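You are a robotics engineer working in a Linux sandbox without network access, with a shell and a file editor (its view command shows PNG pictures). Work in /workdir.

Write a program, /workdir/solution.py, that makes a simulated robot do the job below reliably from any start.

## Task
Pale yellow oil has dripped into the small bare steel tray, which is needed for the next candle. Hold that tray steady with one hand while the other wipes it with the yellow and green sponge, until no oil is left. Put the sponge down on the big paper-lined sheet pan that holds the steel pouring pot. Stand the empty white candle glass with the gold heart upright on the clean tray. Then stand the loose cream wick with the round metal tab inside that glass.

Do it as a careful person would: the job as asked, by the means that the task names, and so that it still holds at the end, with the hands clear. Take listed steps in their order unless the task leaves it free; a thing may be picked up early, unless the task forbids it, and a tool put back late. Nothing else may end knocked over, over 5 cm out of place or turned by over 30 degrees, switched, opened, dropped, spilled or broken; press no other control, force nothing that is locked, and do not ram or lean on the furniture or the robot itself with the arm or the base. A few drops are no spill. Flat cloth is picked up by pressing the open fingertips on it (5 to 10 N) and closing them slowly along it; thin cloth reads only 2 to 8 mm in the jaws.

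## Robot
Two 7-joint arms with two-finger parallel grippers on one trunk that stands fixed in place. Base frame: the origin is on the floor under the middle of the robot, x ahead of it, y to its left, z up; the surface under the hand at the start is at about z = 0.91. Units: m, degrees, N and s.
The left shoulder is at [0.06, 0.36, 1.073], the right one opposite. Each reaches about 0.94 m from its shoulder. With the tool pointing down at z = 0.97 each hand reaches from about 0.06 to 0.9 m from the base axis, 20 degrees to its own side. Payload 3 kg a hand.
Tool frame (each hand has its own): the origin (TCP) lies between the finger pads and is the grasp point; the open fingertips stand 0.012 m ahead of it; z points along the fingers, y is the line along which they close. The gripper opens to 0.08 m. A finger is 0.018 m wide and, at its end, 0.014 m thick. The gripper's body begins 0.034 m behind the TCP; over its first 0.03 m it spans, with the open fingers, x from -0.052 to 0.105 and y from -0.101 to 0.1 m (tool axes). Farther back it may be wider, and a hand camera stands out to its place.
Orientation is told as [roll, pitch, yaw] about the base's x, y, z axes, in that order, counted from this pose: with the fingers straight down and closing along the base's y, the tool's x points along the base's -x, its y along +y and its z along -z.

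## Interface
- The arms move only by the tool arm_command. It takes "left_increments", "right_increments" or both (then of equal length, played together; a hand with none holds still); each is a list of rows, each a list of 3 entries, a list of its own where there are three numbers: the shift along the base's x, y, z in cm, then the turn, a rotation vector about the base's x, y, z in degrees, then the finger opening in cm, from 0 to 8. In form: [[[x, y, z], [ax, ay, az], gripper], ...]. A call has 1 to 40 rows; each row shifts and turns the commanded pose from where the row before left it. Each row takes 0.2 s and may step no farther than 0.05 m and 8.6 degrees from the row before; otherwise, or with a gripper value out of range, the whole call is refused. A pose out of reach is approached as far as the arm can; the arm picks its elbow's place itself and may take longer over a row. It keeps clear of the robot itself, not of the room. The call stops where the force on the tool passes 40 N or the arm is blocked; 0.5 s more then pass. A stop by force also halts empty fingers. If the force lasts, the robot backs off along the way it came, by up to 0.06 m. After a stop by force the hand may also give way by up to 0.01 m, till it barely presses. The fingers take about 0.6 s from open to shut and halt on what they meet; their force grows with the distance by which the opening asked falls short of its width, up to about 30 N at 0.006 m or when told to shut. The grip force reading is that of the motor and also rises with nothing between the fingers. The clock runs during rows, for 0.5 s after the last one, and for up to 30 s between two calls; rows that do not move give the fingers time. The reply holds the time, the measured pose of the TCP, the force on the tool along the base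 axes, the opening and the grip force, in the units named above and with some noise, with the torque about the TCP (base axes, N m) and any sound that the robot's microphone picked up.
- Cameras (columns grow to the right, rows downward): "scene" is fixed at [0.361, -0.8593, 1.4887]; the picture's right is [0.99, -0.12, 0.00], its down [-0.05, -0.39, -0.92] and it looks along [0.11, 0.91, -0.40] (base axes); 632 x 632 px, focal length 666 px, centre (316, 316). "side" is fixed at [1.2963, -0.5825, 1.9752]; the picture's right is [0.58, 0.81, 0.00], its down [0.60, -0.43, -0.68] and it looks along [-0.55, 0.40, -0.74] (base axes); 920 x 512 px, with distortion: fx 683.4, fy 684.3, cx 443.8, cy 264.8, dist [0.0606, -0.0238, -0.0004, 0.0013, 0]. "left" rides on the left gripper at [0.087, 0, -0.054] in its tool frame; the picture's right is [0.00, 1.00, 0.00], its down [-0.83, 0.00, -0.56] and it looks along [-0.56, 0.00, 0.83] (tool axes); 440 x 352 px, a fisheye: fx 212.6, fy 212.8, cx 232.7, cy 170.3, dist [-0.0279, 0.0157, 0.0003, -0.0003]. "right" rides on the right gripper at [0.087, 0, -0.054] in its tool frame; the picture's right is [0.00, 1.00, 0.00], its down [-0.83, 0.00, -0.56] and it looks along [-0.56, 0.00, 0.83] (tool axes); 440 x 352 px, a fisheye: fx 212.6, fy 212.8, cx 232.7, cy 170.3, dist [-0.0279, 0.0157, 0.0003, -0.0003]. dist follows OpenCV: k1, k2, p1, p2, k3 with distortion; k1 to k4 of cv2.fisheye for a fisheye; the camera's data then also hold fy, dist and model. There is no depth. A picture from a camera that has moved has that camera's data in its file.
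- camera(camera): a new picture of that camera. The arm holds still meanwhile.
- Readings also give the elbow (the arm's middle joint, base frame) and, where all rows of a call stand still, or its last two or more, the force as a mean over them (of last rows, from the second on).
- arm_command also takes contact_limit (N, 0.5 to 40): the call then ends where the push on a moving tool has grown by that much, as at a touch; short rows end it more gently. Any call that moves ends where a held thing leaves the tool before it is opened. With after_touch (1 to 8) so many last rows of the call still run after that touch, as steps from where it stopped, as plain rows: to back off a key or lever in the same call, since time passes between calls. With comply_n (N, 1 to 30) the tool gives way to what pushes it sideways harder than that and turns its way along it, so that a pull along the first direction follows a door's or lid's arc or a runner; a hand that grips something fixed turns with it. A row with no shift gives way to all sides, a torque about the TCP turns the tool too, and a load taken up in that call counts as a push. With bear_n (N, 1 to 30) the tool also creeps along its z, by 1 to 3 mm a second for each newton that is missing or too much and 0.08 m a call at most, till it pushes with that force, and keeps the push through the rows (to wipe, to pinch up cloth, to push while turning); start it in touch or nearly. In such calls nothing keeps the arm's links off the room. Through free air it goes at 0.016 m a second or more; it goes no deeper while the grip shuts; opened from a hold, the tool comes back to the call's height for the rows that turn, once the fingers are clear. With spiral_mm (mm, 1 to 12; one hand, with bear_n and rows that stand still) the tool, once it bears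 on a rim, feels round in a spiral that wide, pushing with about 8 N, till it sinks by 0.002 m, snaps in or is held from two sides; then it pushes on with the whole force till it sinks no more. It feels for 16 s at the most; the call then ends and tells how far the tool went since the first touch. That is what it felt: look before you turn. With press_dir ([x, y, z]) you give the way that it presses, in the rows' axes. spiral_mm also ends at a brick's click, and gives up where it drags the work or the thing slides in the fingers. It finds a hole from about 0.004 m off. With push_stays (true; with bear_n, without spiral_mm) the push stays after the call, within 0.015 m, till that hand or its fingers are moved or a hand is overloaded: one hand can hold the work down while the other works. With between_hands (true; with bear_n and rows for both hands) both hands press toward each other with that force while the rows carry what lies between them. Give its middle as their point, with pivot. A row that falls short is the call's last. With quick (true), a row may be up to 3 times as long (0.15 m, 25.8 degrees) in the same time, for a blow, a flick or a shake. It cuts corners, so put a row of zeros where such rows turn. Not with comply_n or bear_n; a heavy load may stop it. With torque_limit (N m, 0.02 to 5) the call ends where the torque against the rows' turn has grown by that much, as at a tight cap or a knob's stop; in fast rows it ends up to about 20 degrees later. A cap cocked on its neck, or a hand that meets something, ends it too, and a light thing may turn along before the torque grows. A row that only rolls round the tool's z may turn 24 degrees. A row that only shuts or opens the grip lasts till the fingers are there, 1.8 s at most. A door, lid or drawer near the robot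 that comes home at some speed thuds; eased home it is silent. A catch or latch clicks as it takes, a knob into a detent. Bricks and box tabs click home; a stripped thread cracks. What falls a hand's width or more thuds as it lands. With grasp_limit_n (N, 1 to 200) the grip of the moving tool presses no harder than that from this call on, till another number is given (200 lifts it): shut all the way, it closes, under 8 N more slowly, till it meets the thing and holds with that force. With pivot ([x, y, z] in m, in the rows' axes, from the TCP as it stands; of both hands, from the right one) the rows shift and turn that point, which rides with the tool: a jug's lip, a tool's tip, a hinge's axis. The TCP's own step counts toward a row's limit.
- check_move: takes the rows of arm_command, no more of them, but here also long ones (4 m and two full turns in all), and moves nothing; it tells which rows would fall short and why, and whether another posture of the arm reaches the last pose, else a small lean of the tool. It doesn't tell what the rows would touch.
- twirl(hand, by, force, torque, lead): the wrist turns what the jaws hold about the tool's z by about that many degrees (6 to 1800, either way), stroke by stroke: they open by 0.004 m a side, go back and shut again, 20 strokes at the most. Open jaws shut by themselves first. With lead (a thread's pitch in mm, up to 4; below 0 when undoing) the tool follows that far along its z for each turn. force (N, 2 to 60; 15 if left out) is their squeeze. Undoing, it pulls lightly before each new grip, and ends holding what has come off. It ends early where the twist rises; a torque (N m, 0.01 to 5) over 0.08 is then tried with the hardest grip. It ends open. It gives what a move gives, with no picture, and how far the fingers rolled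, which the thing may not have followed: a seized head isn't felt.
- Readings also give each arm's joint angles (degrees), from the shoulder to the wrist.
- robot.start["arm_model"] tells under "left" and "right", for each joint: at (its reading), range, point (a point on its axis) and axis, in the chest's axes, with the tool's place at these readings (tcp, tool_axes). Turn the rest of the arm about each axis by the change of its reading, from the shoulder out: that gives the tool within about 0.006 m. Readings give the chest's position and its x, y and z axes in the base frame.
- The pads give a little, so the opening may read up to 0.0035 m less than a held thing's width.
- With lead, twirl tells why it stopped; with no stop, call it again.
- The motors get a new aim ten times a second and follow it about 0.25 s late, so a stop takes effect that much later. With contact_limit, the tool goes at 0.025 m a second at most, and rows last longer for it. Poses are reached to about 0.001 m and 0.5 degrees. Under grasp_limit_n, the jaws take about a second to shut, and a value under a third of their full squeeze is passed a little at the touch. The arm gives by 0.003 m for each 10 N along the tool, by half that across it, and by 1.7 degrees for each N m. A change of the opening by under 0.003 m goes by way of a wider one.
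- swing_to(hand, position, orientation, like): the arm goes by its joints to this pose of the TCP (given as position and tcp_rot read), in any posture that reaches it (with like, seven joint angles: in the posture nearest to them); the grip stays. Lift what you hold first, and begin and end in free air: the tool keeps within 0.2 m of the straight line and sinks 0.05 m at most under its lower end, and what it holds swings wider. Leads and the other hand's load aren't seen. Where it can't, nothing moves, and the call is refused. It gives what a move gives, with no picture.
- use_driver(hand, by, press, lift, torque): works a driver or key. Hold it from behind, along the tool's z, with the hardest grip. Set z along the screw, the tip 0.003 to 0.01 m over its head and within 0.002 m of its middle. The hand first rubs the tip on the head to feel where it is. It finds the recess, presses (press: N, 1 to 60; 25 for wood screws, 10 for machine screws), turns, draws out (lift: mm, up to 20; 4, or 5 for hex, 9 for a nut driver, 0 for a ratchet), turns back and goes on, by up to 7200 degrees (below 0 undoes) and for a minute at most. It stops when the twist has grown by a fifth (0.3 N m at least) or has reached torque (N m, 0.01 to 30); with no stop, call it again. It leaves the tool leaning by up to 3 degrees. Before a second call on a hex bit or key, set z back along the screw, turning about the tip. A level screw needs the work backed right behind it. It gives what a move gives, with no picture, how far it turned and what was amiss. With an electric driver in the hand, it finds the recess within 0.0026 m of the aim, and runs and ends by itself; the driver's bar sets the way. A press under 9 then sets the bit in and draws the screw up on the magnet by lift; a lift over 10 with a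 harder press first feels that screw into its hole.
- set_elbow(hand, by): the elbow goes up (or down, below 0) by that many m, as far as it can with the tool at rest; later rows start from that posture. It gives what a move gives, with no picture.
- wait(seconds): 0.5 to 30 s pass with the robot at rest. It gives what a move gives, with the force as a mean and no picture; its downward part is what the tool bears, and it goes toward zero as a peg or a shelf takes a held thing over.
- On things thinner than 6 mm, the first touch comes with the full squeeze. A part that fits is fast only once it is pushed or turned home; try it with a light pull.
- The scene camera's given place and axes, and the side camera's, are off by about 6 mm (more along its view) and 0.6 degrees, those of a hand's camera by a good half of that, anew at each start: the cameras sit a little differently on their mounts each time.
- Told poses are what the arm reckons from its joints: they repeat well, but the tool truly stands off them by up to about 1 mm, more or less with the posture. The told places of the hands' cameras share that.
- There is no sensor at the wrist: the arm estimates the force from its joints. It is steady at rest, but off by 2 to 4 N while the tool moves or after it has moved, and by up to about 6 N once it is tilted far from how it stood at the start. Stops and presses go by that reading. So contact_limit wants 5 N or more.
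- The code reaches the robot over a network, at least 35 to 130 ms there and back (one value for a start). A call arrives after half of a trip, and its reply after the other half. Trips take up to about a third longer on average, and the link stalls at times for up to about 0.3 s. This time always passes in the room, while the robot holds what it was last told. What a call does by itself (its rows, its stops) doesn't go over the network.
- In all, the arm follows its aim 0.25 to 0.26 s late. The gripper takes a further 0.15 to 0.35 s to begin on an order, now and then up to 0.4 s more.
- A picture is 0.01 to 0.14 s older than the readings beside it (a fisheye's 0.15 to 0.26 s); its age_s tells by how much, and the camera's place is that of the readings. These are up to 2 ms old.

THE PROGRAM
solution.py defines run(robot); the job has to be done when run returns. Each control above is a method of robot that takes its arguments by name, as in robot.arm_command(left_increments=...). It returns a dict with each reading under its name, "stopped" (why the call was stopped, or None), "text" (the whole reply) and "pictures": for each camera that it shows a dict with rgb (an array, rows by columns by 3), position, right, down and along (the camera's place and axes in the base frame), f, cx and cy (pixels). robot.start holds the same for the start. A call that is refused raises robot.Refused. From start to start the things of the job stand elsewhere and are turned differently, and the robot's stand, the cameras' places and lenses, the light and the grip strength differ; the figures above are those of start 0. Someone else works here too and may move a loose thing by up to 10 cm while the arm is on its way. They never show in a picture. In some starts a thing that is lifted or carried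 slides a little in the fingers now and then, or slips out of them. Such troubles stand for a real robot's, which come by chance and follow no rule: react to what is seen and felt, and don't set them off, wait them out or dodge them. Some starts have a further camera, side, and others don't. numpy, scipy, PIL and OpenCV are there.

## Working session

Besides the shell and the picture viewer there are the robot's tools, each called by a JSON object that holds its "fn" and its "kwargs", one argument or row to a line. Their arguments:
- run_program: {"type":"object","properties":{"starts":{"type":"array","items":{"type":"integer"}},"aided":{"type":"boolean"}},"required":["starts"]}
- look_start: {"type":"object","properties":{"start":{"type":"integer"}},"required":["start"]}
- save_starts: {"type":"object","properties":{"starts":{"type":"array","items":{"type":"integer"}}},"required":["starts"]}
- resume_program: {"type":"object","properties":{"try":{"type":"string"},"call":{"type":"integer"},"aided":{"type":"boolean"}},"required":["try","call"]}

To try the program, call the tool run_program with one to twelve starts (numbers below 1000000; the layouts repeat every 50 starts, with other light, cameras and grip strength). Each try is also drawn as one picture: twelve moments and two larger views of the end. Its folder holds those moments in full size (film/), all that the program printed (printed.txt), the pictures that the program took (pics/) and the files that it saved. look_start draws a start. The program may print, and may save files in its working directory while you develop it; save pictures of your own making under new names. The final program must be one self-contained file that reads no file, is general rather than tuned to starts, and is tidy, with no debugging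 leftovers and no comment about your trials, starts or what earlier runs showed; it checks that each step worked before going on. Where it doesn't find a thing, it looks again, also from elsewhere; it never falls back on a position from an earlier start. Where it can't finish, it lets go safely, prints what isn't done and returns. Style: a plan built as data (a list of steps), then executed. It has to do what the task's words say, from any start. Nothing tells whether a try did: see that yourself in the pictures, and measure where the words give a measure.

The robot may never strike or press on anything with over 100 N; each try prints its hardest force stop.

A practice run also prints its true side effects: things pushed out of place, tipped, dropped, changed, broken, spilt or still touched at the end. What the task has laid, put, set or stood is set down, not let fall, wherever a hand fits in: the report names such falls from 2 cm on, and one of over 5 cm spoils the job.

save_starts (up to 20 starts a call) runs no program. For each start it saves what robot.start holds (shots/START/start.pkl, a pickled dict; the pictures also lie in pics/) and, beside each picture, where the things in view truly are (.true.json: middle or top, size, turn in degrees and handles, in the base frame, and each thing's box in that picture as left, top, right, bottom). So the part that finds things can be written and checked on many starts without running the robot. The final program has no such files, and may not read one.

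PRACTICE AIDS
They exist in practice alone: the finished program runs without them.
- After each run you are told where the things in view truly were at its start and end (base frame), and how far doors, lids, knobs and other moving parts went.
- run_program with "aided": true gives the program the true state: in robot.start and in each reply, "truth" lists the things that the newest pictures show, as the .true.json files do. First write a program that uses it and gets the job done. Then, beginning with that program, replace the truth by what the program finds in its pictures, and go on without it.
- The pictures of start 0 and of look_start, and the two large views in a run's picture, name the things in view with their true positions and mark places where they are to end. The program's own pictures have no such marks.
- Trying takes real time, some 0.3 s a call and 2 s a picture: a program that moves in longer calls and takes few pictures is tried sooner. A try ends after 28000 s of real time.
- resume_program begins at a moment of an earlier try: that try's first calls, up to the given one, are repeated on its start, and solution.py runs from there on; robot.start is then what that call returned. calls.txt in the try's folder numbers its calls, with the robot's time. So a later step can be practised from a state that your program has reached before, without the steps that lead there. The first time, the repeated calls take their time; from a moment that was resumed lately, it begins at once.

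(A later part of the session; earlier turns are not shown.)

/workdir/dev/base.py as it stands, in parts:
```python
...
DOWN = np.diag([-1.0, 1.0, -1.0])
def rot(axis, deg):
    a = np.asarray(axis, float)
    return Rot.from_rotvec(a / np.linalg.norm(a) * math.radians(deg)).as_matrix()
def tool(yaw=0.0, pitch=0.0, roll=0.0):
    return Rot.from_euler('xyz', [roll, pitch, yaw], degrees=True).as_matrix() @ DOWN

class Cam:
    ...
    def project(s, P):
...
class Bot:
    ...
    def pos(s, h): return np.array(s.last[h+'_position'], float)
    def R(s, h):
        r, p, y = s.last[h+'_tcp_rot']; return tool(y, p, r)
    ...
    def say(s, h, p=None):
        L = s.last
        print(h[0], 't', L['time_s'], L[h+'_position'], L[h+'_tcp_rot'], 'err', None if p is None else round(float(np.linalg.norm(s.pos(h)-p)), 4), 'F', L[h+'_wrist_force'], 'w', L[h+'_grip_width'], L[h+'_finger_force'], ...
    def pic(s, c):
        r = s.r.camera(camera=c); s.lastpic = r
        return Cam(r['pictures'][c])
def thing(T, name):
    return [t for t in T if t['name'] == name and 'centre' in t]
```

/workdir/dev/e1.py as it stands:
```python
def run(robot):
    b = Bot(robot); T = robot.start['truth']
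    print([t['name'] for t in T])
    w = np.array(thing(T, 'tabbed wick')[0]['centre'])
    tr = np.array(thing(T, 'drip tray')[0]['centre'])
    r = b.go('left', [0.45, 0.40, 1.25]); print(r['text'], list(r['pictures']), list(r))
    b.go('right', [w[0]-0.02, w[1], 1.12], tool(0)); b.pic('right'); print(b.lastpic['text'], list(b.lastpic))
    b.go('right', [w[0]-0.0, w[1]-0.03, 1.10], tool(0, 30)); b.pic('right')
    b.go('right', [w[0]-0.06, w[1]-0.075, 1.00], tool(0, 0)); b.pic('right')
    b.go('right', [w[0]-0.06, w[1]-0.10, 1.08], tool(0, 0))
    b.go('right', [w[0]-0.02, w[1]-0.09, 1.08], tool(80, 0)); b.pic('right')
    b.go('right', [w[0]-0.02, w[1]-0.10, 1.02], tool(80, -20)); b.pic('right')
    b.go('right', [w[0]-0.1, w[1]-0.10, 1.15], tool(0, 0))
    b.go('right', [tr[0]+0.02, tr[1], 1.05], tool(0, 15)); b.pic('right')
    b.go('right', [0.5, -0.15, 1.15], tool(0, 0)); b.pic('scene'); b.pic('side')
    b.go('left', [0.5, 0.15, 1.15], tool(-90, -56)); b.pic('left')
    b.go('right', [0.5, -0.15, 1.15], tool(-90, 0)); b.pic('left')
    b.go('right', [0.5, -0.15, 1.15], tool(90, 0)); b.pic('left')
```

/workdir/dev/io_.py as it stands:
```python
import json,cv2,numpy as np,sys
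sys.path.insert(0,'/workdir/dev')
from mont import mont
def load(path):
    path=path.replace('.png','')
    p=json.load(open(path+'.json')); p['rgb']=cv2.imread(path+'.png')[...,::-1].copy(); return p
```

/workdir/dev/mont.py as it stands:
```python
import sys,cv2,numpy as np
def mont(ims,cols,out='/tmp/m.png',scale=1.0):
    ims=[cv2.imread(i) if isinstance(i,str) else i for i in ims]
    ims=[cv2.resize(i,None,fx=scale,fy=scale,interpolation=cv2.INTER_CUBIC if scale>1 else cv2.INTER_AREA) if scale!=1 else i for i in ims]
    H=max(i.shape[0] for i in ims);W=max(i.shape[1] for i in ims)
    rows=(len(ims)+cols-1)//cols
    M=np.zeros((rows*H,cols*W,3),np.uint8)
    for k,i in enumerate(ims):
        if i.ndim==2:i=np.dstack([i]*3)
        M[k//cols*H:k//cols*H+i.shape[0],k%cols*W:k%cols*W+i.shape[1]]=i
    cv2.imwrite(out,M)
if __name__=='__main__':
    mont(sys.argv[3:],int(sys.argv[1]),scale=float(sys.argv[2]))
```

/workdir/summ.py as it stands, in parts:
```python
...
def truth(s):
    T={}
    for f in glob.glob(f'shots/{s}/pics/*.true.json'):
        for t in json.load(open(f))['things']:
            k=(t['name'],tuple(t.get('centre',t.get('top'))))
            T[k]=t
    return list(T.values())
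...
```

View /tmp/m.png

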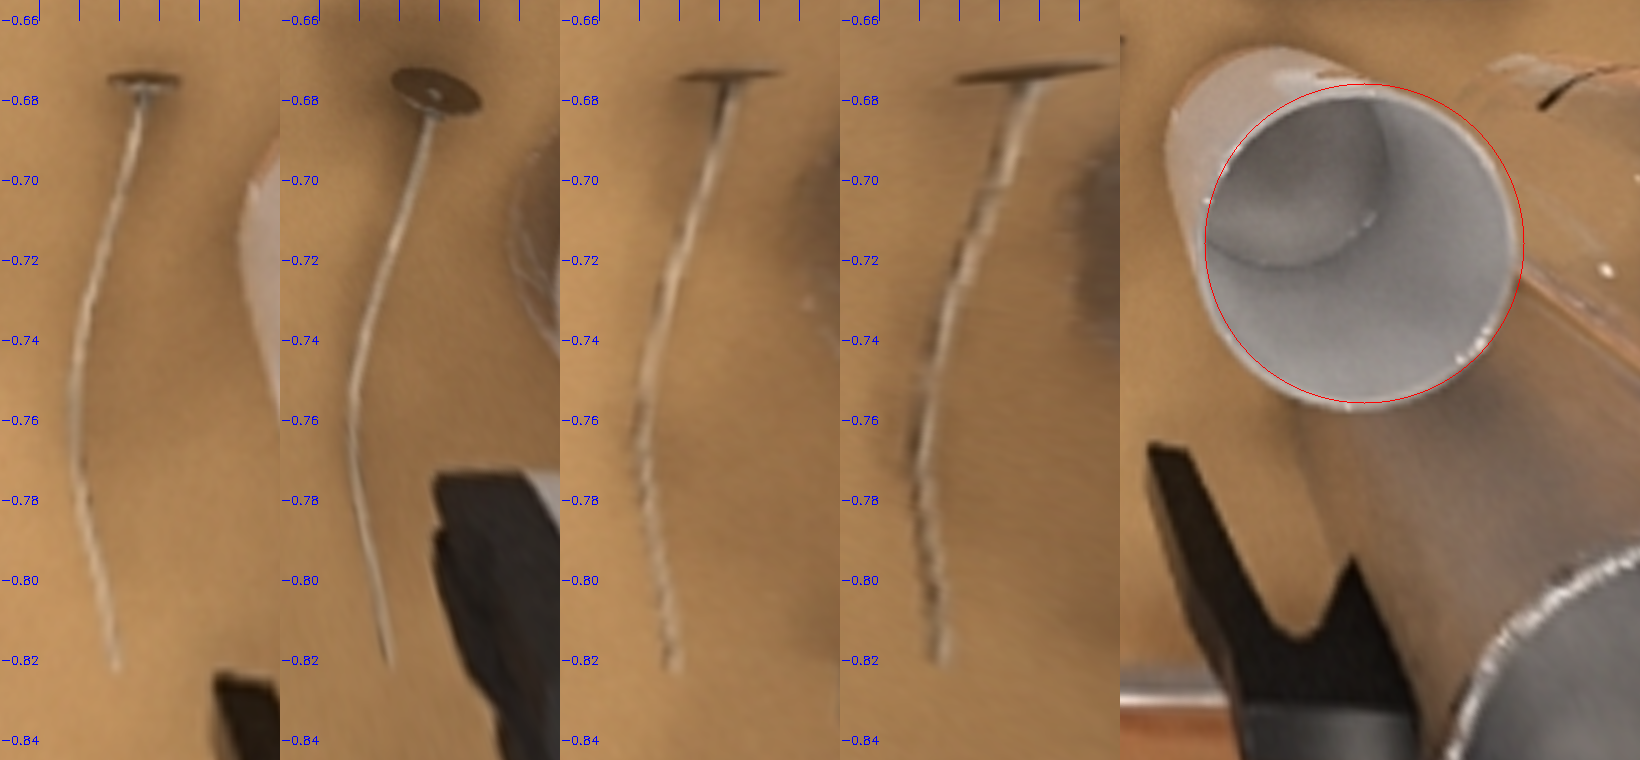

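```bash
cd /workdir; cat > dev/kin.py <<'E'
import pickle,numpy as np,sys
sys.path.insert(0,'/workdir/dev')
from base import *
from scipy.optimize import least_squares
S=pickle.load(open('/workdir/shots/0/start.pkl','rb'))
M=S['arm_model'];CH=np.array(S['chest position'])
def fk(h,q):
    m=M[h];R=np.eye(3);t=np.zeros(3);pts=[]
    for a,p,d in zip(m['axis'],m['point'],np.array(q)-m['at']):
        p=np.array(p);pts.append(R@p+t+CH)
        r=rot(a,d);t=R@(p-r@p)+t;R=R@r
    return R@np.array(m['tcp'])+t+CH,R@np.array(m['tool_axes']).T,pts
def ik(h,p,R,q0=None):
    m=M[h];q0=np.array(m['at'] if q0 is None else q0,float);lo,hi=np.array(m['range']).T
    lo=lo.copy();lo[3]=32
    def f(q):
        a,b,_=fk(h,q)
        return np.r_[(a-p)*1000,np.degrees(Rot.from_matrix(b@R.T).as_rotvec())*3,0.003*(q-q0),0.005*q[2]]
    s=least_squares(f,np.clip(q0,lo+1,hi-1),bounds=(lo,hi))
    return s.x,np.linalg.norm(s.fun[:6])
if __name__=='__main__':
    print(M['right']['range'])
    for p,y in [((0.82,-0.03,0.925),-14),((0.835,0.007,0.985),28),((0.80,0.0,1.12),0),((0.80,-0.05,1.12),0)]:
        for pit in (0,-10,-20,-25,-30):
            q,e=ik('right',p,tool(y,pit));print(p,pit,q.round(),round(e,1))
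    for x in (0.45,0.55):
      for z in (1.02,1.08):
        for a in (0,20,35):
            q,e=ik('right',(x,-0.10,z),tool(90,-20-a));print('R',x,z,a,q.round(),round(e,1),fk('right',q)[2][3].round(2))
            q,e=ik('left',(x,-0.02,z+0.09*np.sin(np.radians(a))),tool(-90,-90+a));print('L',x,z,a,q.round(),round(e,1),fk('left',q)[2][3].round(2))
E
python3 dev/kin.py
```

```text
[[-164.0, 164.0], [-99.0, 99.0], [-164.0, 164.0], [6.0, 174.0], [-164.0, 164.0], [-33.0, 179.0], [-209.0, 119.0]]
(0.82, -0.03, 0.925) 0 [23. 68.  0. 32. -0. 76. 38.] 15.4
(0.82, -0.03, 0.925) -10 [25. 65. -1. 40. -6. 68. 41.] 0.0
(0.82, -0.03, 0.925) -20 [ 27.  55.  -2.  60. -14.  50.  47.] 0.0
(0.82, -0.03, 0.925) -25 [ 28.  53.  -4.  66. -19.  44.  52.] 0.0
(0.82, -0.03, 0.925) -30 [ 29.  51.  -5.  70. -25.  38.  57.] 0.0
(0.835, 0.007, 0.985) 0 [25. 65.  0. 32. -0. 74. -3.] 37.9
(0.835, 0.007, 0.985) -10 [25. 65.  1. 32. -0. 69. -3.] 15.1
(0.835, 0.007, 0.985) -20 [24. 58.  3. 47. -2. 55. -2.] 0.0
(0.835, 0.007, 0.985) -25 [23. 53.  4. 58. -3. 44. -2.] 0.0
(0.835, 0.007, 0.985) -30 [22. 50.  5. 65. -3. 35. -2.] 0.0
(0.8, 0.0, 1.12) 0 [26. 54.  0. 32. -0. 85. 26.] 36.1
(0.8, 0.0, 1.12) -10 [29. 54. -5. 32. -0. 81. 26.] 15.0
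(0.8, 0.0, 1.12) -20 [ 28.  47.   0.  46. -10.  69.  30.] 0.0
(0.8, 0.0, 1.12) -25 [ 28.  42.   0.  57. -13.  59.  33.] 0.0
(0.8, 0.0, 1.12) -30 [ 28.  38.  -0.  65. -17.  51.  36.] 0.0
(0.8, -0.05, 1.12) 0 [23. 53.  0. 32. -0. 88. 23.] 24.1
(0.8, -0.05, 1.12) -10 [25. 53. -4. 32. -0. 85. 23.] 2.3
(0.8, -0.05, 1.12) -20 [ 24.  39.   1.  61. -10.  63.  27.] 0.0
(0.8, -0.05, 1.12) -25 [ 24.  35.   0.  69. -13.  54.  30.] 0.0
(0.8, -0.05, 1.12) -30 [ 25.  32.   0.  75. -17.  46.  33.] 0.0
R 0.45 1.02 0 [ 31. -14.  -1. 145.  26.  42. -79.] 0.0 [ 0.07 -0.36  1.4 ]
L 0.45 1.02 0 [  21.    6.    6.  142.  113.   76. -151.] 0.0 [0.16 0.31 1.38]
R 0.45 1.02 20 [  26.  -14.   -0.  147.   58.   43. -107.] 0.0 [ 0.06 -0.36  1.4 ]
L 0.45 1.02 20 [  25.   -5.    7.  140.   99.   54. -133.] 0.0 [0.11 0.33 1.39]
R 0.45 1.02 35 [  20.  -12.    1.  148.   76.   52. -125.] 0.0 [ 0.07 -0.35  1.4 ]
L 0.45 1.02 35 [  29.   -8.    7.  138.   79.   43. -113.] 0.0 [0.09 0.33 1.4 ]
R 0.45 1.08 0 [ 31. -18.  -2. 140.  22.  50. -74.] 0.0 [ 0.04 -0.37  1.4 ]
L 0.45 1.08 0 [  21.   -2.    6.  142.  112.   73. -143.] 0.0 [0.12 0.33 1.39]
R 0.45 1.08 20 [ 27. -20.  -3. 145.  50.  48. -98.] 0.0 [ 0.03 -0.38  1.4 ]
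L 0.45 1.08 20 [  25.  -11.    7.  139.   94.   54. -123.] 0.0 [0.07 0.34 1.4 ]
R 0.45 1.08 35 [  21.  -19.   -1.  147.   69.   55. -115.] 0.0 [ 0.04 -0.37  1.4 ]
L 0.45 1.08 35 [  30.  -14.    5.  135.   72.   46. -103.] 0.0 [0.06 0.35 1.4 ]
R 0.55 1.02 0 [ 20.   1.   4. 127.  26.  46. -83.] 0.0 [ 0.14 -0.32  1.39]
L 0.55 1.02 0 [  16.   18.    6.  125.  106.   76. -145.] 0.0 [0.23 0.3  1.35]
R 0.55 1.02 20 [  17.    1.    3.  130.   54.   48. -108.] 0.0 [ 0.14 -0.33  1.39]
L 0.55 1.02 20 [  20.    9.    6.  124.   91.   57. -129.] 0.0 [0.18 0.31 1.37]
R 0.55 1.02 35 [  14.    3.    2.  131.   72.   56. -123.] 0.0 [ 0.15 -0.33  1.38]
L 0.55 1.02 35 [  22.    5.    7.  122.   72.   48. -111.] 0.0 [0.16 0.31 1.38]
R 0.55 1.08 0 [ 21.  -3.   2. 123.  23.  54. -80.] 0.0 [ 0.12 -0.33  1.39]
L 0.55 1.08 0 [  17.   11.    6.  125.  106.   74. -139.] 0.0 [0.19 0.31 1.37]
R 0.55 1.08 20 [  18.   -4.    1.  127.   49.   53. -101.] 0.0 [ 0.12 -0.34  1.39]
L 0.55 1.08 20 [  20.    3.    6.  123.   87.   57. -121.] 0.0 [0.15 0.32 1.38]
R 0.55 1.08 35 [  14.   -3.    1.  129.   67.   59. -115.] 0.0 [ 0.13 -0.34  1.39]
L 0.55 1.08 35 [  22.    1.    6.  119.   67.   51. -103.] 0.0 [0.14 0.32 1.39]
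```

```bash
cd /workdir; python3 - <<'E'
import sys; sys.path.insert(0,'/workdir/dev'); sys.path.insert(0,'/workdir')
from io_ import *; from base import *; from summ import truth
ims=[]
for s in range(24):
    t=thing(truth(s),'drip tray')[0]
    c=Cam(load(f'shots/{s}/pics/000_side'))
    U,V=np.meshgrid(np.arange(-0.115,0.115,0.0008),np.arange(0.085,-0.085,-0.0008))
    P=np.stack([U,V,0*U],-1)@rot([0,0,1],t['yaw']).T+[*t['centre'][:2],0.912]
    uv=c.project(P).astype(np.float32)
    a=cv2.remap(c.rgb,uv[...,0],uv[...,1],cv2.INTER_CUBIC)[...,::-1].copy()
    lab=cv2.cvtColor(a,cv2.COLOR_BGR2LAB).astype(float); m=np.median(lab[70:140,60:230].reshape(-1,3),0)
    lab[...,1:]=128+(lab[...,1:]-m[1:])*3
    a=cv2.cvtColor(np.clip(lab,0,255).astype(np.uint8),cv2.COLOR_LAB2BGR)
    cv2.putText(a,str(s),(2,14),0,0.5,(255,0,0),2); ims.append(a)
mont(ims,6)
E
```

```text
(no output)
```

View /tmp/m.png

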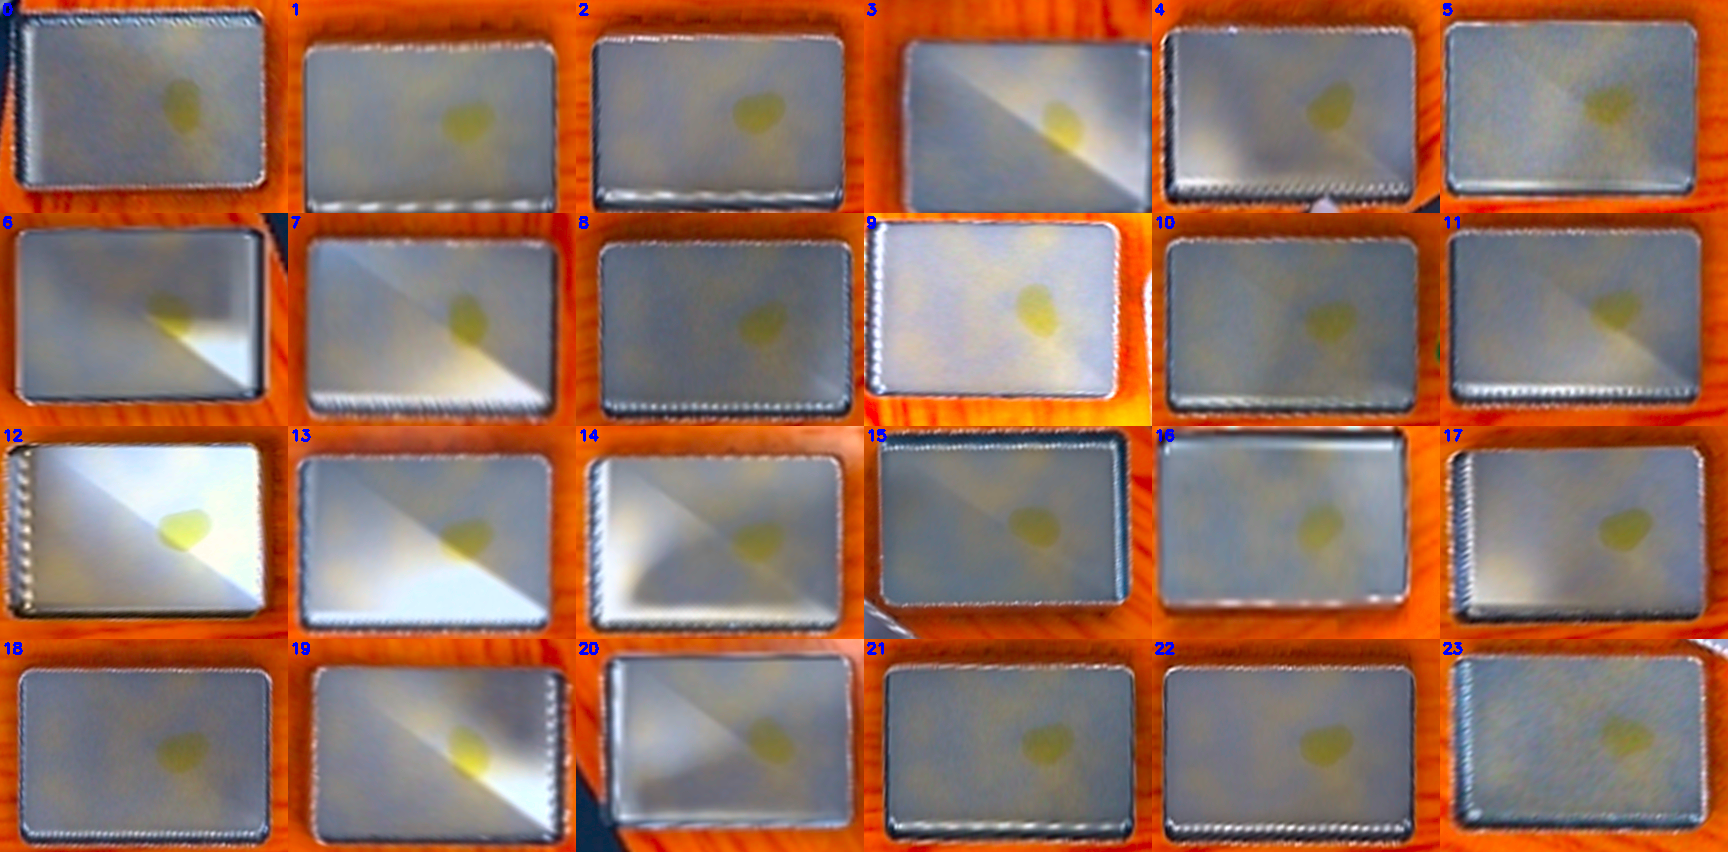

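```bash
cd /workdir; cat >> dev/base.py <<'E'

class Bot2(Bot):
    def __init__(s, robot):
        super().__init__(robot)
        s.yaw = {h: robot.start[h+'_tcp_rot'][2] for h in ('left', 'right')}
    def ang(s, h):
        r, p, y = s.last[h+'_tcp_rot']
        s.yaw[h] += (y - s.yaw[h] + 180) % 360 - 180
        return np.array([s.yaw[h], p, r])
    def mv(s, h, *way, grip=None, v=0.035, w=7.0, still=0, quiet=False, **kw):
        p, a = s.pos(h), s.ang(h)
        if grip is not None: s.grip[h] = grip
        rows = []
        for q, b in way:
            q = p if q is None else np.array(q, float)
            b = a if b is None else np.r_[b, 0, 0][:3].astype(float)
            n = max(1, math.ceil(np.linalg.norm(q-p)/v), math.ceil(np.linalg.norm(b-a)/w))
            for i in range(n):
                R0, R1 = tool(*(a+(b-a)*i/n)), tool(*(a+(b-a)*(i+1)/n))
                rows.append([((q-p)*100/n).tolist(), np.degrees(Rot.from_matrix(R1@R0.T).as_rotvec()).tolist(), s.grip[h]*100])
            p, a = q, b
        rows += [[[0,0,0],[0,0,0],s.grip[h]*100]]*still
        for i in range(0, len(rows), 40):
            s.last = s.r.arm_command(**{h+'_increments': rows[i:i+40]}, **kw)
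            if s.last['stopped']: break
        if not s.last['stopped']: s.yaw[h] = a[0]
        if not quiet: s.say(h, p)
        if 'sound' in s.last['text']: print([l for l in s.last['text'].split('\n') if 'sound' in l])
        return s.last
    def tr(s, name, near=None):
        t = thing(s.last['truth'], name)
        if near is not None: t.sort(key=lambda t: np.linalg.norm(np.array(t['centre'][:2])-near[:2]))
        return t[0] if t else None
def unit(d): return np.array([math.cos(math.radians(d)), math.sin(math.radians(d)), 0.0])
UP = np.array([0, 0, 1.0])
E
cat > dev/e2.py <<'E'
def run(robot):
    b = Bot2(robot); T = robot.start['truth']
    w = np.array(thing(T, 'tabbed wick')[0]['centre'])
    tr = np.array(thing(T, 'drip tray')[0]['centre'])
    g = np.array(min(thing(T, 'candle glass'), key=lambda t: t['centre'][1])['centre'])
    b.mv('left', ([0.40, 0.45, 1.25], (0, 0)))
    yaw, tilt = 28, -22
    p = g + 0.038*unit(yaw-90); p[2] = 0.985
    b.mv('right', (p+0.10*UP-0.03*unit(yaw), (yaw, tilt)), grip=0.03); b.pic('right')
    b.mv('right', (p+0.035*UP, None)); b.pic('right')
    b.mv('right', (p, None), contact_limit=6)
    b.mv('right', grip=0, still=5); b.pic('right')
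    b.mv('right', (p+0.05*UP, None), v=0.015, still=3); b.pic('right'); b.pic('scene'); print(b.tr('candle glass', g))
    q = p + tr - g; q[2] = p[2]
    b.mv('right', (q+0.05*UP, None), v=0.02); b.pic('scene'); print(b.tr('candle glass', tr))
    b.mv('right', (q+0.008*UP, None), v=0.015)
    b.mv('right', (q-0.01*UP, None), v=0.002, contact_limit=6); print(b.tr('candle glass', tr))
    b.mv('right', grip=0.03, still=4)
    b.mv('right', (q+0.1*UP, None), v=0.02); b.pic('right'); print(b.tr('candle glass', tr))
    # wick
    tab = w + [-0.075, 0.0035, 0]
    p = tab + [0.042, -0.0105, 0]; p[2] = 0.927
    yaw, tilt = -15, -12
    b.mv('right', (p+0.13*UP-0.03*unit(0), (yaw, tilt)), grip=0.024); b.pic('right')
    b.mv('right', (p+0.02*UP, None)); b.pic('right')
    b.mv('right', (p-0.01*UP, None), v=0.002, contact_limit=5)
    p = b.pos('right')
    b.mv('right', (p+0.0015*UP, None)); b.pic('right')
    b.mv('right', grip=0, still=5); b.pic('right'); print(b.tr('tabbed wick'))
    b.mv('right', (p+0.06*UP, None), v=0.015); b.pic('right'); print(b.tr('tabbed wick'))
    b.mv('right', ([0.5, -0.2, 1.02], (0, -12)), v=0.03)
    b.mv('right', ([0.5, -0.15, 1.06], (90, -45)), v=0.03); b.pic('right'); print(b.tr('tabbed wick'))
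    b.mv('left', ([0.5, 0.05, 1.18], (-90, -30))); b.pic('left'); b.pic('scene'); print(b.tr('tabbed wick'))
E
cat dev/base.py dev/e2.py > solution.py
```

```text
(no output)
```

{"fn": "run_program", "kwargs": {
  "starts": [11],
  "aided": true
}}

```text
start 11: the program ran to its end; ended at 47 s after 35 calls; force stops 0; side effects: wick a1 is still touched; picture: runs/004_start11/film.png
truly, at the start (base frame, m): sponge middle [0.481, -0.128, 0.926]; drip tray middle [0.52, 0.18, 0.915], turned -90.0 degrees; front sheet pan top [0.835, -0.024, 0.912], turned -91.0 degrees; candle glass middle [0.816, 0.041, 0.956], turned -91.0 degrees; drip tray top [0.523, 0.18, 0.912], turned -90.0 degrees; tabbed wick middle [0.849, -0.027, 0.918], turned -91.0 degrees; kitchen scale tare button middle [0.694, 0.515, 0.929], slid to -0.0 (shut 0.0, open 0.002)
truly, at the end (base frame, m): sponge middle [0.481, -0.128, 0.926]; drip tray middle [0.52, 0.18, 0.915], turned -90.0 degrees; front sheet pan top [0.835, -0.024, 0.912], turned -91.0 degrees; candle glass middle [0.521, 0.18, 0.957], turned -92.0 degrees; drip tray top [0.523, 0.18, 0.912], turned -90.0 degrees; tabbed wick middle [0.487, -0.119, 1.068], turned 13.0 degrees; curled label strip middle [0.732, 0.081, 0.927], turned -91.0 degrees; stirring stick middle [0.838, -0.143, 0.914], turned -2.0 degrees; stirring stick middle [0.84, -0.194, 0.914], turned -3.0 degrees; sheet pan middle [0.835, -0.024, 0.923], turned -91.0 degrees; parchment liner middle [0.843, -0.024, 0.914], its own corners [[0.69, 0.187, 0.913], [0.685, -0.231, 0.913], [0.989, -0.213, 0.932], [0.993, 0.161, 0.93]], 100% lying open; candle glass middle [0.818, 0.143, 0.956], turned -91.0 degrees; beaker middle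 [0.934, -0.136, 0.947], turned 95.0 degrees
truly, parts that move: kitchen scale tare button slides from 0 (shut) to 2 (open) mm: -0 at the start, -0 to -0 on the way, -0 at the end
.914, 1.001]}
r t 22.3 [0.5381, 0.1471, 0.9859] [0.2, -21.8, 28.0] err 0.0 F [-0.1, -0.6, -1.6] w 0.0298 0.0 q [38.6, 22.6, 9.2, 107.6, -20.0, 30.7, 34.0] 
r t 23.9 [0.5375, 0.1457, 1.0851] [0.2, -21.8, 27.9] err 0.0008 F [1.0, -2.7, -1.6] w 0.0298 0.1 q [37.1, 15.6, 11.6, 102.6, -15.1, 42.3, 29.2] 
{'name': 'candle glass', 'centre': [0.521, 0.18, 0.957], 'size': [0.081, 0.08, 0.087], 'yaw': -92.0, 'tilt': 0, 'foot_top_z': [0.914, 1.001]}
r t 26.6 [0.7863, -0.0337, 1.0569] [-0.2, -12.1, -14.7] err 0.0004 F [0.4, -2.6, -1.4] w 0.0238 0.0 q [26.1, 45.8, -0.2, 54.6, -8.3, 70.7, 42.8] 
r t 28.3 [0.8157, -0.0341, 0.9466] [-0.2, -12.1, -14.7] err 0.0005 F [-0.8, -1.0, -1.0] w 0.0238 0.0 q [25.2, 57.8, -0.6, 49.5, -8.2, 63.6, 42.7] 
r t 31.4 [0.8157, -0.0341, 0.9269] [-0.2, -12.1, -14.7] err 0.0099 F [-1.9, -1.2, 1.9] w 0.0238 0.0 q [25.2, 58.9, -0.7, 50.5, -8.3, 61.5, 43.0] stopped in row 12 (right hand): the force on the tool changed by as much as was asked; the commanded pose now lies on the row's line, as far along as the tool got
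r t 32.2 [0.8154, -0.034, 0.9283] [-0.2, -12.2, -14.7] err 0.0003 F [-1.5, -1.0, 1.3] w 0.0238 0.1 q [25.2, 58.7, -0.7, 50.6, -8.3, 61.6, 43.0] 
r t 34.4 [0.8154, -0.034, 0.9284] [-0.2, -12.2, -14.7] err 0.0001 F [-1.2, -0.9, 1.4] w 0.0011 44.1 q [25.2, 58.7, -0.7, 50.6, -8.3, 61.6, 43.0] 
{'name': 'tabbed wick', 'centre': [0.849, -0.029, 0.918], 'size': [0.027, 0.019, 0.153], 'yaw': -91.0, 'tilt': 93, 'foot_top_z': [0.904, 0.932]}
r t 35.9 [0.8161, -0.0338, 0.987] [-0.2, -12.1, -14.7] err 0.0005 F [-1.3, -0.2, -1.8] w 0.0011 43.6 q [25.3, 57.3, -0.6, 44.7, -7.8, 69.0, 41.9] 
{'name': 'tabbed wick', 'centre': [0.849, -0.029, 0.976], 'size': [0.027, 0.019, 0.153], 'yaw': -91.0, 'tilt': 93, 'foot_top_z': [0.962, 0.991]}
r t 39.1 [0.4997, -0.1994, 1.0203] [0.1, -12.2, -0.1] err 0.0007 F [-0.8, 0.5, -1.0] w 0.0011 44.1 q [21.0, -14.8, -0.1, 146.5, -7.1, 37.1, 26.2] 
r t 42.6 [0.5005, -0.1503, 1.0599] [0.0, -44.8, 89.6] err 0.0006 F [1.5, -0.4, -2.2] w 0.0011 44.2 q [78.3, -27.3, -60.6, 143.0, 29.9, 39.7, -93.6] 
{'name': 'tabbed wick', 'centre': [0.487, -0.118, 1.068], 'size': [0.027, 0.019, 0.153], 'yaw': 13.0, 'tilt': 61, 'foot_top_z': [1.022, 1.114]}
l t 46.2 [0.4993, 0.05, 1.1796] [-0.2, -30.1, -90.1] err 0.0008 F [1.1, -3.3, -0.5] w 0.08 0.0 q [38.4, -12.7, -9.7, 122.4, 28.6, 58.5, -74.1] 
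{'name': 'tabbed wick', 'centre': [0.487, -0.119, 1.068], 'size': [0.027, 0.019, 0.153], 'yaw': 13.0, 'tilt': 61, 'foot_top_z': [1.022, 1.114]}
```

```bash
cd /workdir/runs/004_start11; head -15 printed.txt | cut -c1-220; ls pics/*.png | tr '\n' ' '; python3 /workdir/dev/mont.py 4 1 $(ls pics/*right.png | tail -11) $(ls pics/*left.png | tail -1)
```

```text
l t 1.8 [0.4, 0.4506, 1.2496] [-0.1, 0.0, 0.0] err 0.0007 F [0.6, 0.2, -0.5] w 0.08 0.1 q [-2.3, -36.9, -8.7, 126.6, -5.1, 89.9, -9.3] 
r t 4.8 [0.8069, -0.0059, 1.0859] [-0.2, -21.6, 28.2] err 0.0012 F [-2.2, -1.7, -0.1] w 0.0301 0.0 q [18.8, 43.4, 10.7, 59.4, -7.8, 56.2, 0.2] 
r t 6.2 [0.8341, 0.0065, 1.0203] [-0.3, -21.8, 28.2] err 0.001 F [1.6, 0.5, -2.0] w 0.0301 0.1 q [20.4, 55.0, 9.8, 48.6, -8.5, 55.1, -0.1] 
r t 8.3 [0.8342, 0.0076, 0.9844] [-0.3, -21.7, 28.1] err 0.0007 F [-0.5, 0.0, -1.0] w 0.0301 0.0 q [20.3, 56.2, 9.5, 51.8, -8.7, 50.8, 0.3] 
r t 10.3 [0.8337, 0.0084, 0.9847] [0.3, -21.8, 27.9] err 0.001 F [-0.8, 1.0, -1.4] w 0.0048 44.0 q [20.1, 56.2, 9.9, 51.9, -8.3, 50.7, 0.1] 
r t 12.5 [0.8345, 0.0069, 1.0341] [-0.2, -22.1, 28.1] err 0.0012 F [0.3, -1.8, -4.4] w 0.0048 43.8 q [20.5, 54.6, 9.8, 47.5, -8.2, 56.3, -0.1] 
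{'name': 'candle glass', 'centre': [0.817, 0.04, 1.006], 'size': [0.081, 0.08, 0.087], 'yaw': -92.0, 'tilt': 1, 'foot_top_z': [0.961, 1.05]}
r t 16.9 [0.5362, 0.1458, 1.0357] [0.1, -21.8, 28.0] err 0.0019 F [-1.0, 0.1, -4.5] w 0.0048 44.5 q [37.8, 18.5, 10.5, 105.9, -17.4, 36.3, 31.5] 
{'name': 'candle glass', 'centre': [0.519, 0.179, 1.007], 'size': [0.081, 0.08, 0.087], 'yaw': -92.0, 'tilt': 0, 'foot_top_z': [0.963, 1.051]}
r t 18.2 [0.5383, 0.1471, 0.9933] [0.1, -21.8, 28.0] err 0.0009 F [0.2, 0.4, -3.9] w 0.0048 44.1 q [38.5, 22.0, 9.4, 107.2, -19.8, 31.6, 33.7] 
r t 20.5 [0.5381, 0.1471, 0.9859] [0.2, -21.8, 28.0] err 0.0109 F [-0.6, -0.5, -3.1] w 0.0048 44.3 q [38.6, 22.6, 9.2, 107.6, -20.0, 30.7, 34.0] stopped in row 8 (right hand): the force on the tool changed by as much as 
{'name': 'candle glass', 'centre': [0.521, 0.18, 0.958], 'size': [0.081, 0.08, 0.087], 'yaw': -92.0, 'tilt': 0, 'foot_top_z': [0.914, 1.001]}
r t 22.3 [0.5381, 0.1471, 0.9859] [0.2, -21.8, 28.0] err 0.0 F [-0.1, -0.6, -1.6] w 0.0298 0.0 q [38.6, 22.6, 9.2, 107.6, -20.0, 30.7, 34.0] 
r t 23.9 [0.5375, 0.1457, 1.0851] [0.2, -21.8, 27.9] err 0.0008 F [1.0, -2.7, -1.6] w 0.0298 0.1 q [37.1, 15.6, 11.6, 102.6, -15.1, 42.3, 29.2] 
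{'name': 'candle glass', 'centre': [0.521, 0.18, 0.957], 'size': [0.081, 0.08, 0.087], 'yaw': -92.0, 'tilt': 0, 'foot_top_z': [0.914, 1.001]}
pics/000_left.png pics/000_right.png pics/000_scene.png pics/000_side.png pics/003_right.png pics/006_right.png pics/009_right.png pics/012_right.png pics/013_scene.png pics/015_scene.png pics/021_right.png pics/023_right.png pics/026_right.png pics/029_right.png pics/032_right.png pics/034_right.png pics/038_right.png pics/040_left.png pics/041_scene.png 
```

View /tmp/m.png

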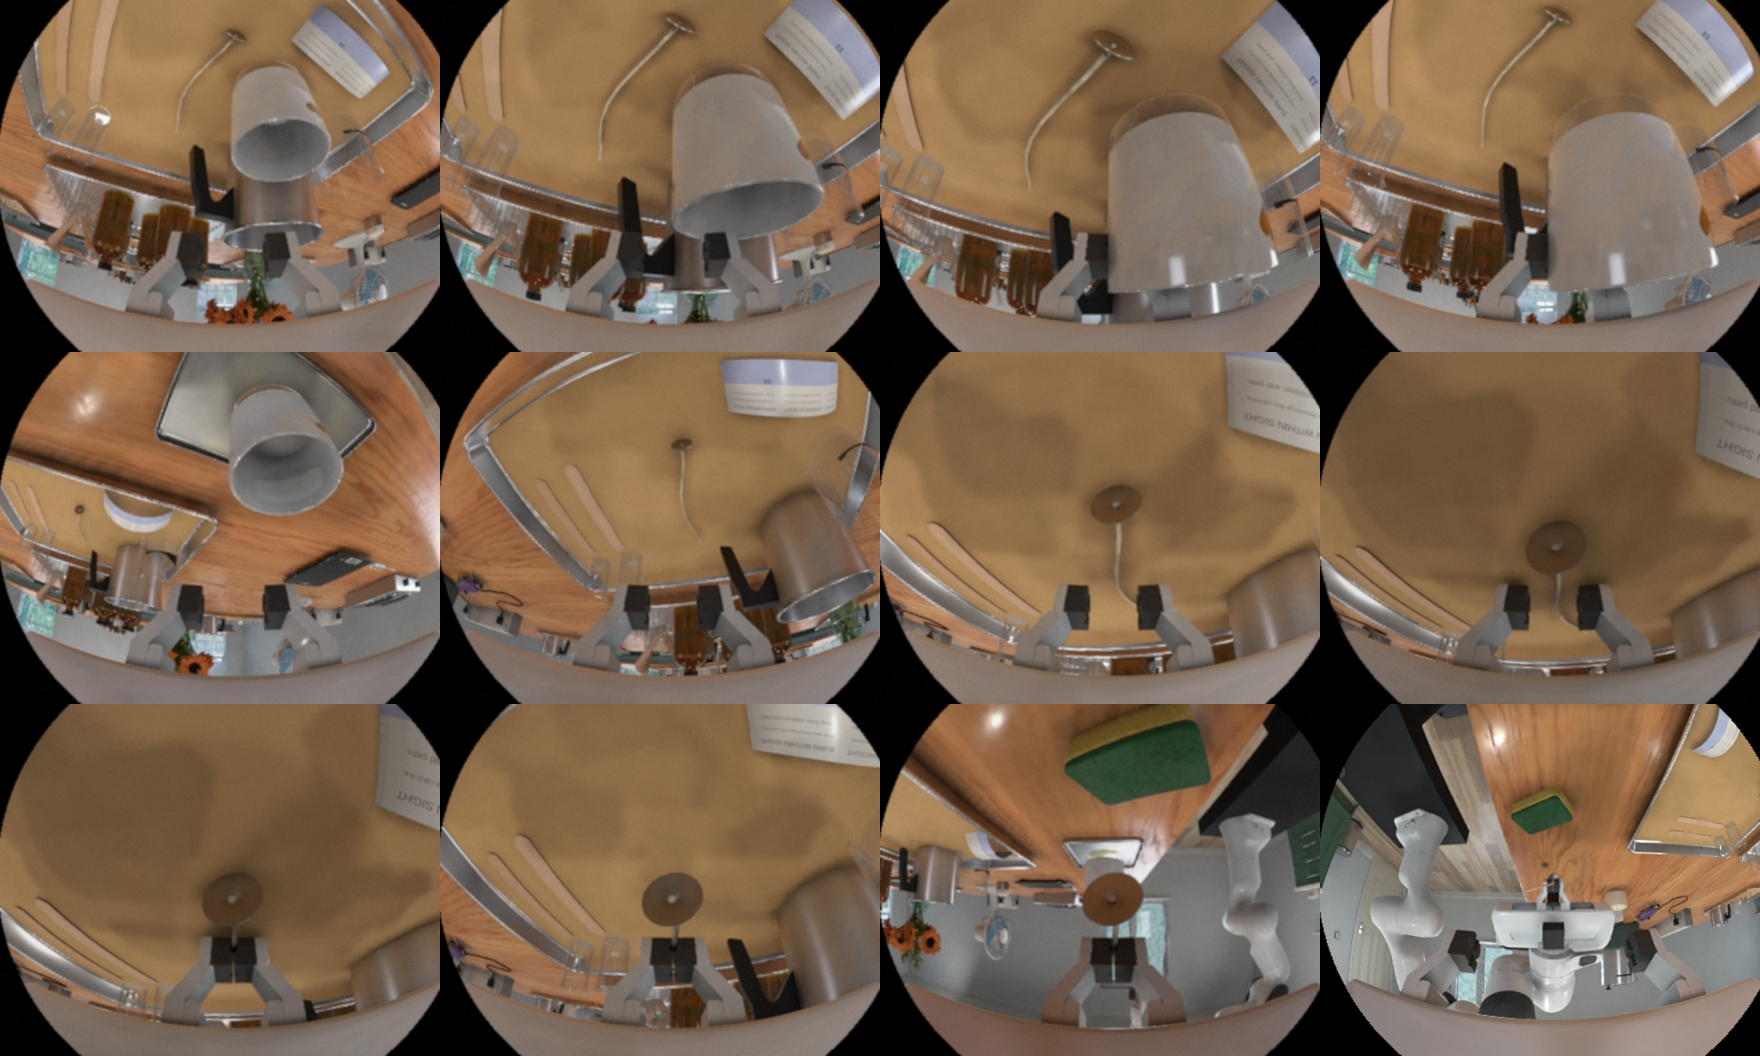

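```bash
cd /workdir; tail -8 runs/004_start11/calls.txt; cat > dev/e3.py <<'E'
def ypr(R, near=0):
    r, p, y = Rot.from_matrix(R @ DOWN.T).as_euler('xyz', degrees=True)
    return (near + (y-near+180) % 360 - 180, p, r)
def run(robot):
    b = Bot2(robot); b.grip['right'] = 0
    Rg, pg = tool(-14.7, -12.2, -0.2), np.array([0.8154, -0.034, 0.9284])
    W = rot([0,0,1], -1) @ rot([0,1,0], 3) @ np.array([[0,-1,0],[0,0,-1],[1,0,0]], float).T
    o = np.array([0.774, -0.0255, 0.9225])
    Wt, ot = Rg.T @ W, Rg.T @ (o-pg)
    b.mv('left', ([0.5, 0.2, 1.25], (0, 0)))
    b.mv('right', ([0.48, -0.17, 1.04], (62, -45)))
    W = b.R('right') @ Wt; o = b.pos('right') + b.R('right') @ ot
    print('pred centre', o + W @ [0.004, 0, 0.0755], b.tr('tabbed wick'))
    G = np.array([0.0085, 0, 0.135]); tg = np.array([-math.sin(math.radians(14.5)), 0, math.cos(math.radians(14.5))])
    z = -W @ tg; x = W[:, 1]*(1 if W[2, 1] < 0 else -1); R = np.array([x, np.cross(z, x), z]).T
    p = o + W @ G; a = ypr(R, -90); print(p, a)
    b.mv('left', (p - 0.09*z + 0.08*UP, a), grip=0.04); b.pic('left')
    b.mv('left', (p - 0.05*z, a)); b.pic('left')
    b.mv('left', (p, a), v=0.01); b.pic('left'); b.pic('scene')
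    b.mv('left', grip=0, still=5); b.pic('left'); print(b.tr('tabbed wick'))
    Wt, ot = b.R('left').T @ W, b.R('left').T @ (o - b.pos('left'))
    b.mv('right', grip=0.03, still=4); print(b.tr('tabbed wick'))
    b.mv('right', (b.pos('right') - 0.05*b.R('right')[:, 2], None), v=0.015); b.pic('left'); b.pic('right'); print(b.tr('tabbed wick'))
    b.mv('right', ([0.48, -0.25, 1.15], (62, -45)))
    W = rot([0,0,1], 180)
    for yw in range(0, 360, 5):
        R = rot([0,0,1], yw) @ Wt.T
        if abs(ypr(R)[0] + 30) <= 2.5: break
    a = ypr(R); print(a)
    g = np.array([0.521, 0.18, 0.93])
    p = g - R @ ot
    b.mv('left', ([p[0], 0.0, p[2]+0.09], a), v=0.02); b.pic('left'); b.pic('right'); print(b.tr('tabbed wick'))
    b.mv('left', (p+0.09*UP, a), v=0.02); b.pic('left'); print(b.tr('tabbed wick'))
    b.mv('right', ([0.48, 0.0, 1.12], (80, -40))); b.pic('right')
    b.mv('left', (p+0.01*UP, a), v=0.015); b.pic('left'); print(b.tr('tabbed wick'))
    for i in range(7):
        b.mv('left', (b.pos('left')-0.002*UP, None), still=3); print(b.tr('tabbed wick'))
    b.pic('left')
    for gr in (0.005, 0.009, 0.014, 0.03, 0.06):
        b.mv('left', grip=gr, still=5); print(b.tr('tabbed wick'))
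    b.pic('left')
    b.mv('left', (b.pos('left')-0.08*b.R('left')[:, 2], None), v=0.015); b.pic('left'); b.pic('right'); print(b.tr('tabbed wick'))
E
cat dev/base.py dev/e3.py > solution.py
```

```text
28 35.9 s arm_command
29 36.0 s camera
30 39.1 s arm_command
31 42.6 s arm_command
32 42.8 s camera
33 46.2 s arm_command
34 46.5 s camera
35 46.6 s camera
```

{"fn": "resume_program", "kwargs": {
  "try": "004_start11",
  "call": 30,
  "aided": true
}}

```text
start 11: the program ran to its end; ended at 93 s after 42 calls; force stops 0; side effects: none; picture: runs/005_start11/film.png
truly, at the start (base frame, m): sponge middle [0.481, -0.128, 0.926]; drip tray middle [0.52, 0.18, 0.915], turned -90.0 degrees; front sheet pan top [0.835, -0.024, 0.912], turned -91.0 degrees; candle glass middle [0.816, 0.041, 0.956], turned -91.0 degrees; drip tray top [0.523, 0.18, 0.912], turned -90.0 degrees; tabbed wick middle [0.849, -0.027, 0.918], turned -91.0 degrees; kitchen scale tare button middle [0.694, 0.515, 0.929], slid to -0.0 (shut 0.0, open 0.002)
truly, at the end (base frame, m): sponge middle [0.481, -0.128, 0.926]; drip tray middle [0.52, 0.18, 0.915], turned -90.0 degrees; front sheet pan top [0.835, -0.024, 0.912], turned -91.0 degrees; candle glass middle [0.521, 0.18, 0.957], turned -93.0 degrees; drip tray top [0.523, 0.18, 0.912], turned -90.0 degrees; tabbed wick middle [0.525, 0.187, 1.005], turned 61.0 degrees; curled label strip middle [0.732, 0.081, 0.927], turned -91.0 degrees; candle glass middle [0.818, 0.143, 0.956], turned -91.0 degrees; sheet pan middle [0.835, -0.024, 0.923], turned -91.0 degrees; parchment liner middle [0.843, -0.024, 0.914], its own corners [[0.69, 0.187, 0.913], [0.685, -0.231, 0.913], [0.989, -0.213, 0.932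], [0.993, 0.161, 0.93]], 100% lying open; stirring stick middle [0.838, -0.143, 0.914], turned -2.0 degrees; kitchen scale tare button middle [0.694, 0.515, 0.929], slid to -0.0 (shut 0.0, open 0.002); pouring pot middle [0.919, 0.08, 0.972], turned 89.0 degrees
truly, parts that move: kitchen scale tare button slides from 0 (shut) to 2 (open) mm: -0 at the start, -0 to -0 on the way, -0 at the end; label drawer slides from 0 (shut) to 300 (open) mm: 0 at the start, 0 to 0 on the way, 0 at the end; tool drawer slides from 0 (shut) to 300 (open) mm: 0 at the start, 0 to 0 on the way, 0 at the end
 0.0015 43.9 q [46.6, -9.5, -21.4, 130.5, -19.6, 58.4, 5.8] 
{'name': 'tabbed wick', 'centre': [0.524, 0.185, 1.004], 'size': [0.027, 0.019, 0.153], 'yaw': 61.0, 'tilt': 2, 'foot_top_z': [0.928, 1.081]}
l t 79.5 [0.5255, 0.186, 1.0624] [13.2, -0.5, -30.0] err 0.0009 F [-2.0, -0.4, 0.5] w 0.0013 44.3 q [46.6, -9.4, -21.4, 130.6, -19.6, 58.2, 5.8] 
{'name': 'tabbed wick', 'centre': [0.524, 0.185, 1.003], 'size': [0.027, 0.019, 0.153], 'yaw': 61.0, 'tilt': 2, 'foot_top_z': [0.927, 1.08]}
l t 81.0 [0.5253, 0.1859, 1.0616] [13.2, -0.5, -30.0] err 0.0012 F [-2.6, 0.0, 1.4] w 0.0011 43.9 q [46.6, -9.4, -21.4, 130.7, -19.6, 58.0, 5.9] 
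{'name': 'tabbed wick', 'centre': [0.524, 0.185, 1.002], 'size': [0.027, 0.019, 0.153], 'yaw': 61.0, 'tilt': 2, 'foot_top_z': [0.925, 1.079]}
l t 82.7 [0.5252, 0.1862, 1.0594] [12.8, -0.2, -30.0] err 0.0022 F [-2.5, 0.0, -1.7] w 0.0042 0.0 q [46.6, -9.1, -21.6, 130.6, -19.1, 58.0, 5.4] 
{'name': 'tabbed wick', 'centre': [0.524, 0.185, 1.005], 'size': [0.027, 0.019, 0.153], 'yaw': 61.0, 'tilt': 2, 'foot_top_z': [0.928, 1.082]}
l t 84.5 [0.5252, 0.1862, 1.0594] [12.8, -0.2, -30.0] err 0.0 F [-2.2, -0.3, -1.8] w 0.0083 0.1 q [46.6, -9.1, -21.6, 130.6, -19.1, 58.0, 5.4] 
{'name': 'tabbed wick', 'centre': [0.524, 0.186, 1.005], 'size': [0.027, 0.019, 0.153], 'yaw': 61.0, 'tilt': 1, 'foot_top_z': [0.928, 1.082]}
l t 86.7 [0.5252, 0.1862, 1.0594] [12.8, -0.2, -30.0] err 0.0 F [-1.9, -0.3, -1.8] w 0.0143 0.0 q [46.6, -9.1, -21.6, 130.6, -19.1, 58.0, 5.4] 
{'name': 'tabbed wick', 'centre': [0.525, 0.187, 1.005], 'size': [0.027, 0.019, 0.153], 'yaw': 61.0, 'tilt': 0, 'foot_top_z': [0.928, 1.081]}
l t 88.7 [0.5252, 0.1862, 1.0594] [12.8, -0.2, -30.0] err 0.0 F [-1.8, -0.4, -2.1] w 0.0303 0.0 q [46.6, -9.1, -21.6, 130.6, -19.1, 58.0, 5.4] 
{'name': 'tabbed wick', 'centre': [0.525, 0.187, 1.005], 'size': [0.027, 0.019, 0.153], 'yaw': 61.0, 'tilt': 0, 'foot_top_z': [0.928, 1.081]}
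l t 90.8 [0.5252, 0.1862, 1.0594] [12.8, -0.2, -30.0] err 0.0 F [-1.6, -0.3, -2.1] w 0.0603 0.1 q [46.6, -9.1, -21.6, 130.6, -19.1, 58.0, 5.4] 
{'name': 'tabbed wick', 'centre': [0.525, 0.187, 1.005], 'size': [0.027, 0.019, 0.153], 'yaw': 61.0, 'tilt': 0, 'foot_top_z': [0.928, 1.081]}
l t 92.7 [0.5168, 0.1714, 1.1378] [12.8, -0.2, -30.0] err 0.0009 F [-2.0, -1.2, -0.1] w 0.0603 0.2 q [50.3, -13.2, -21.5, 122.8, -18.8, 70.1, 5.8] 
{'name': 'tabbed wick', 'centre': [0.525, 0.187, 1.005], 'size': [0.027, 0.019, 0.153], 'yaw': 61.0, 'tilt': 0, 'foot_top_z': [0.928, 1.081]}
```

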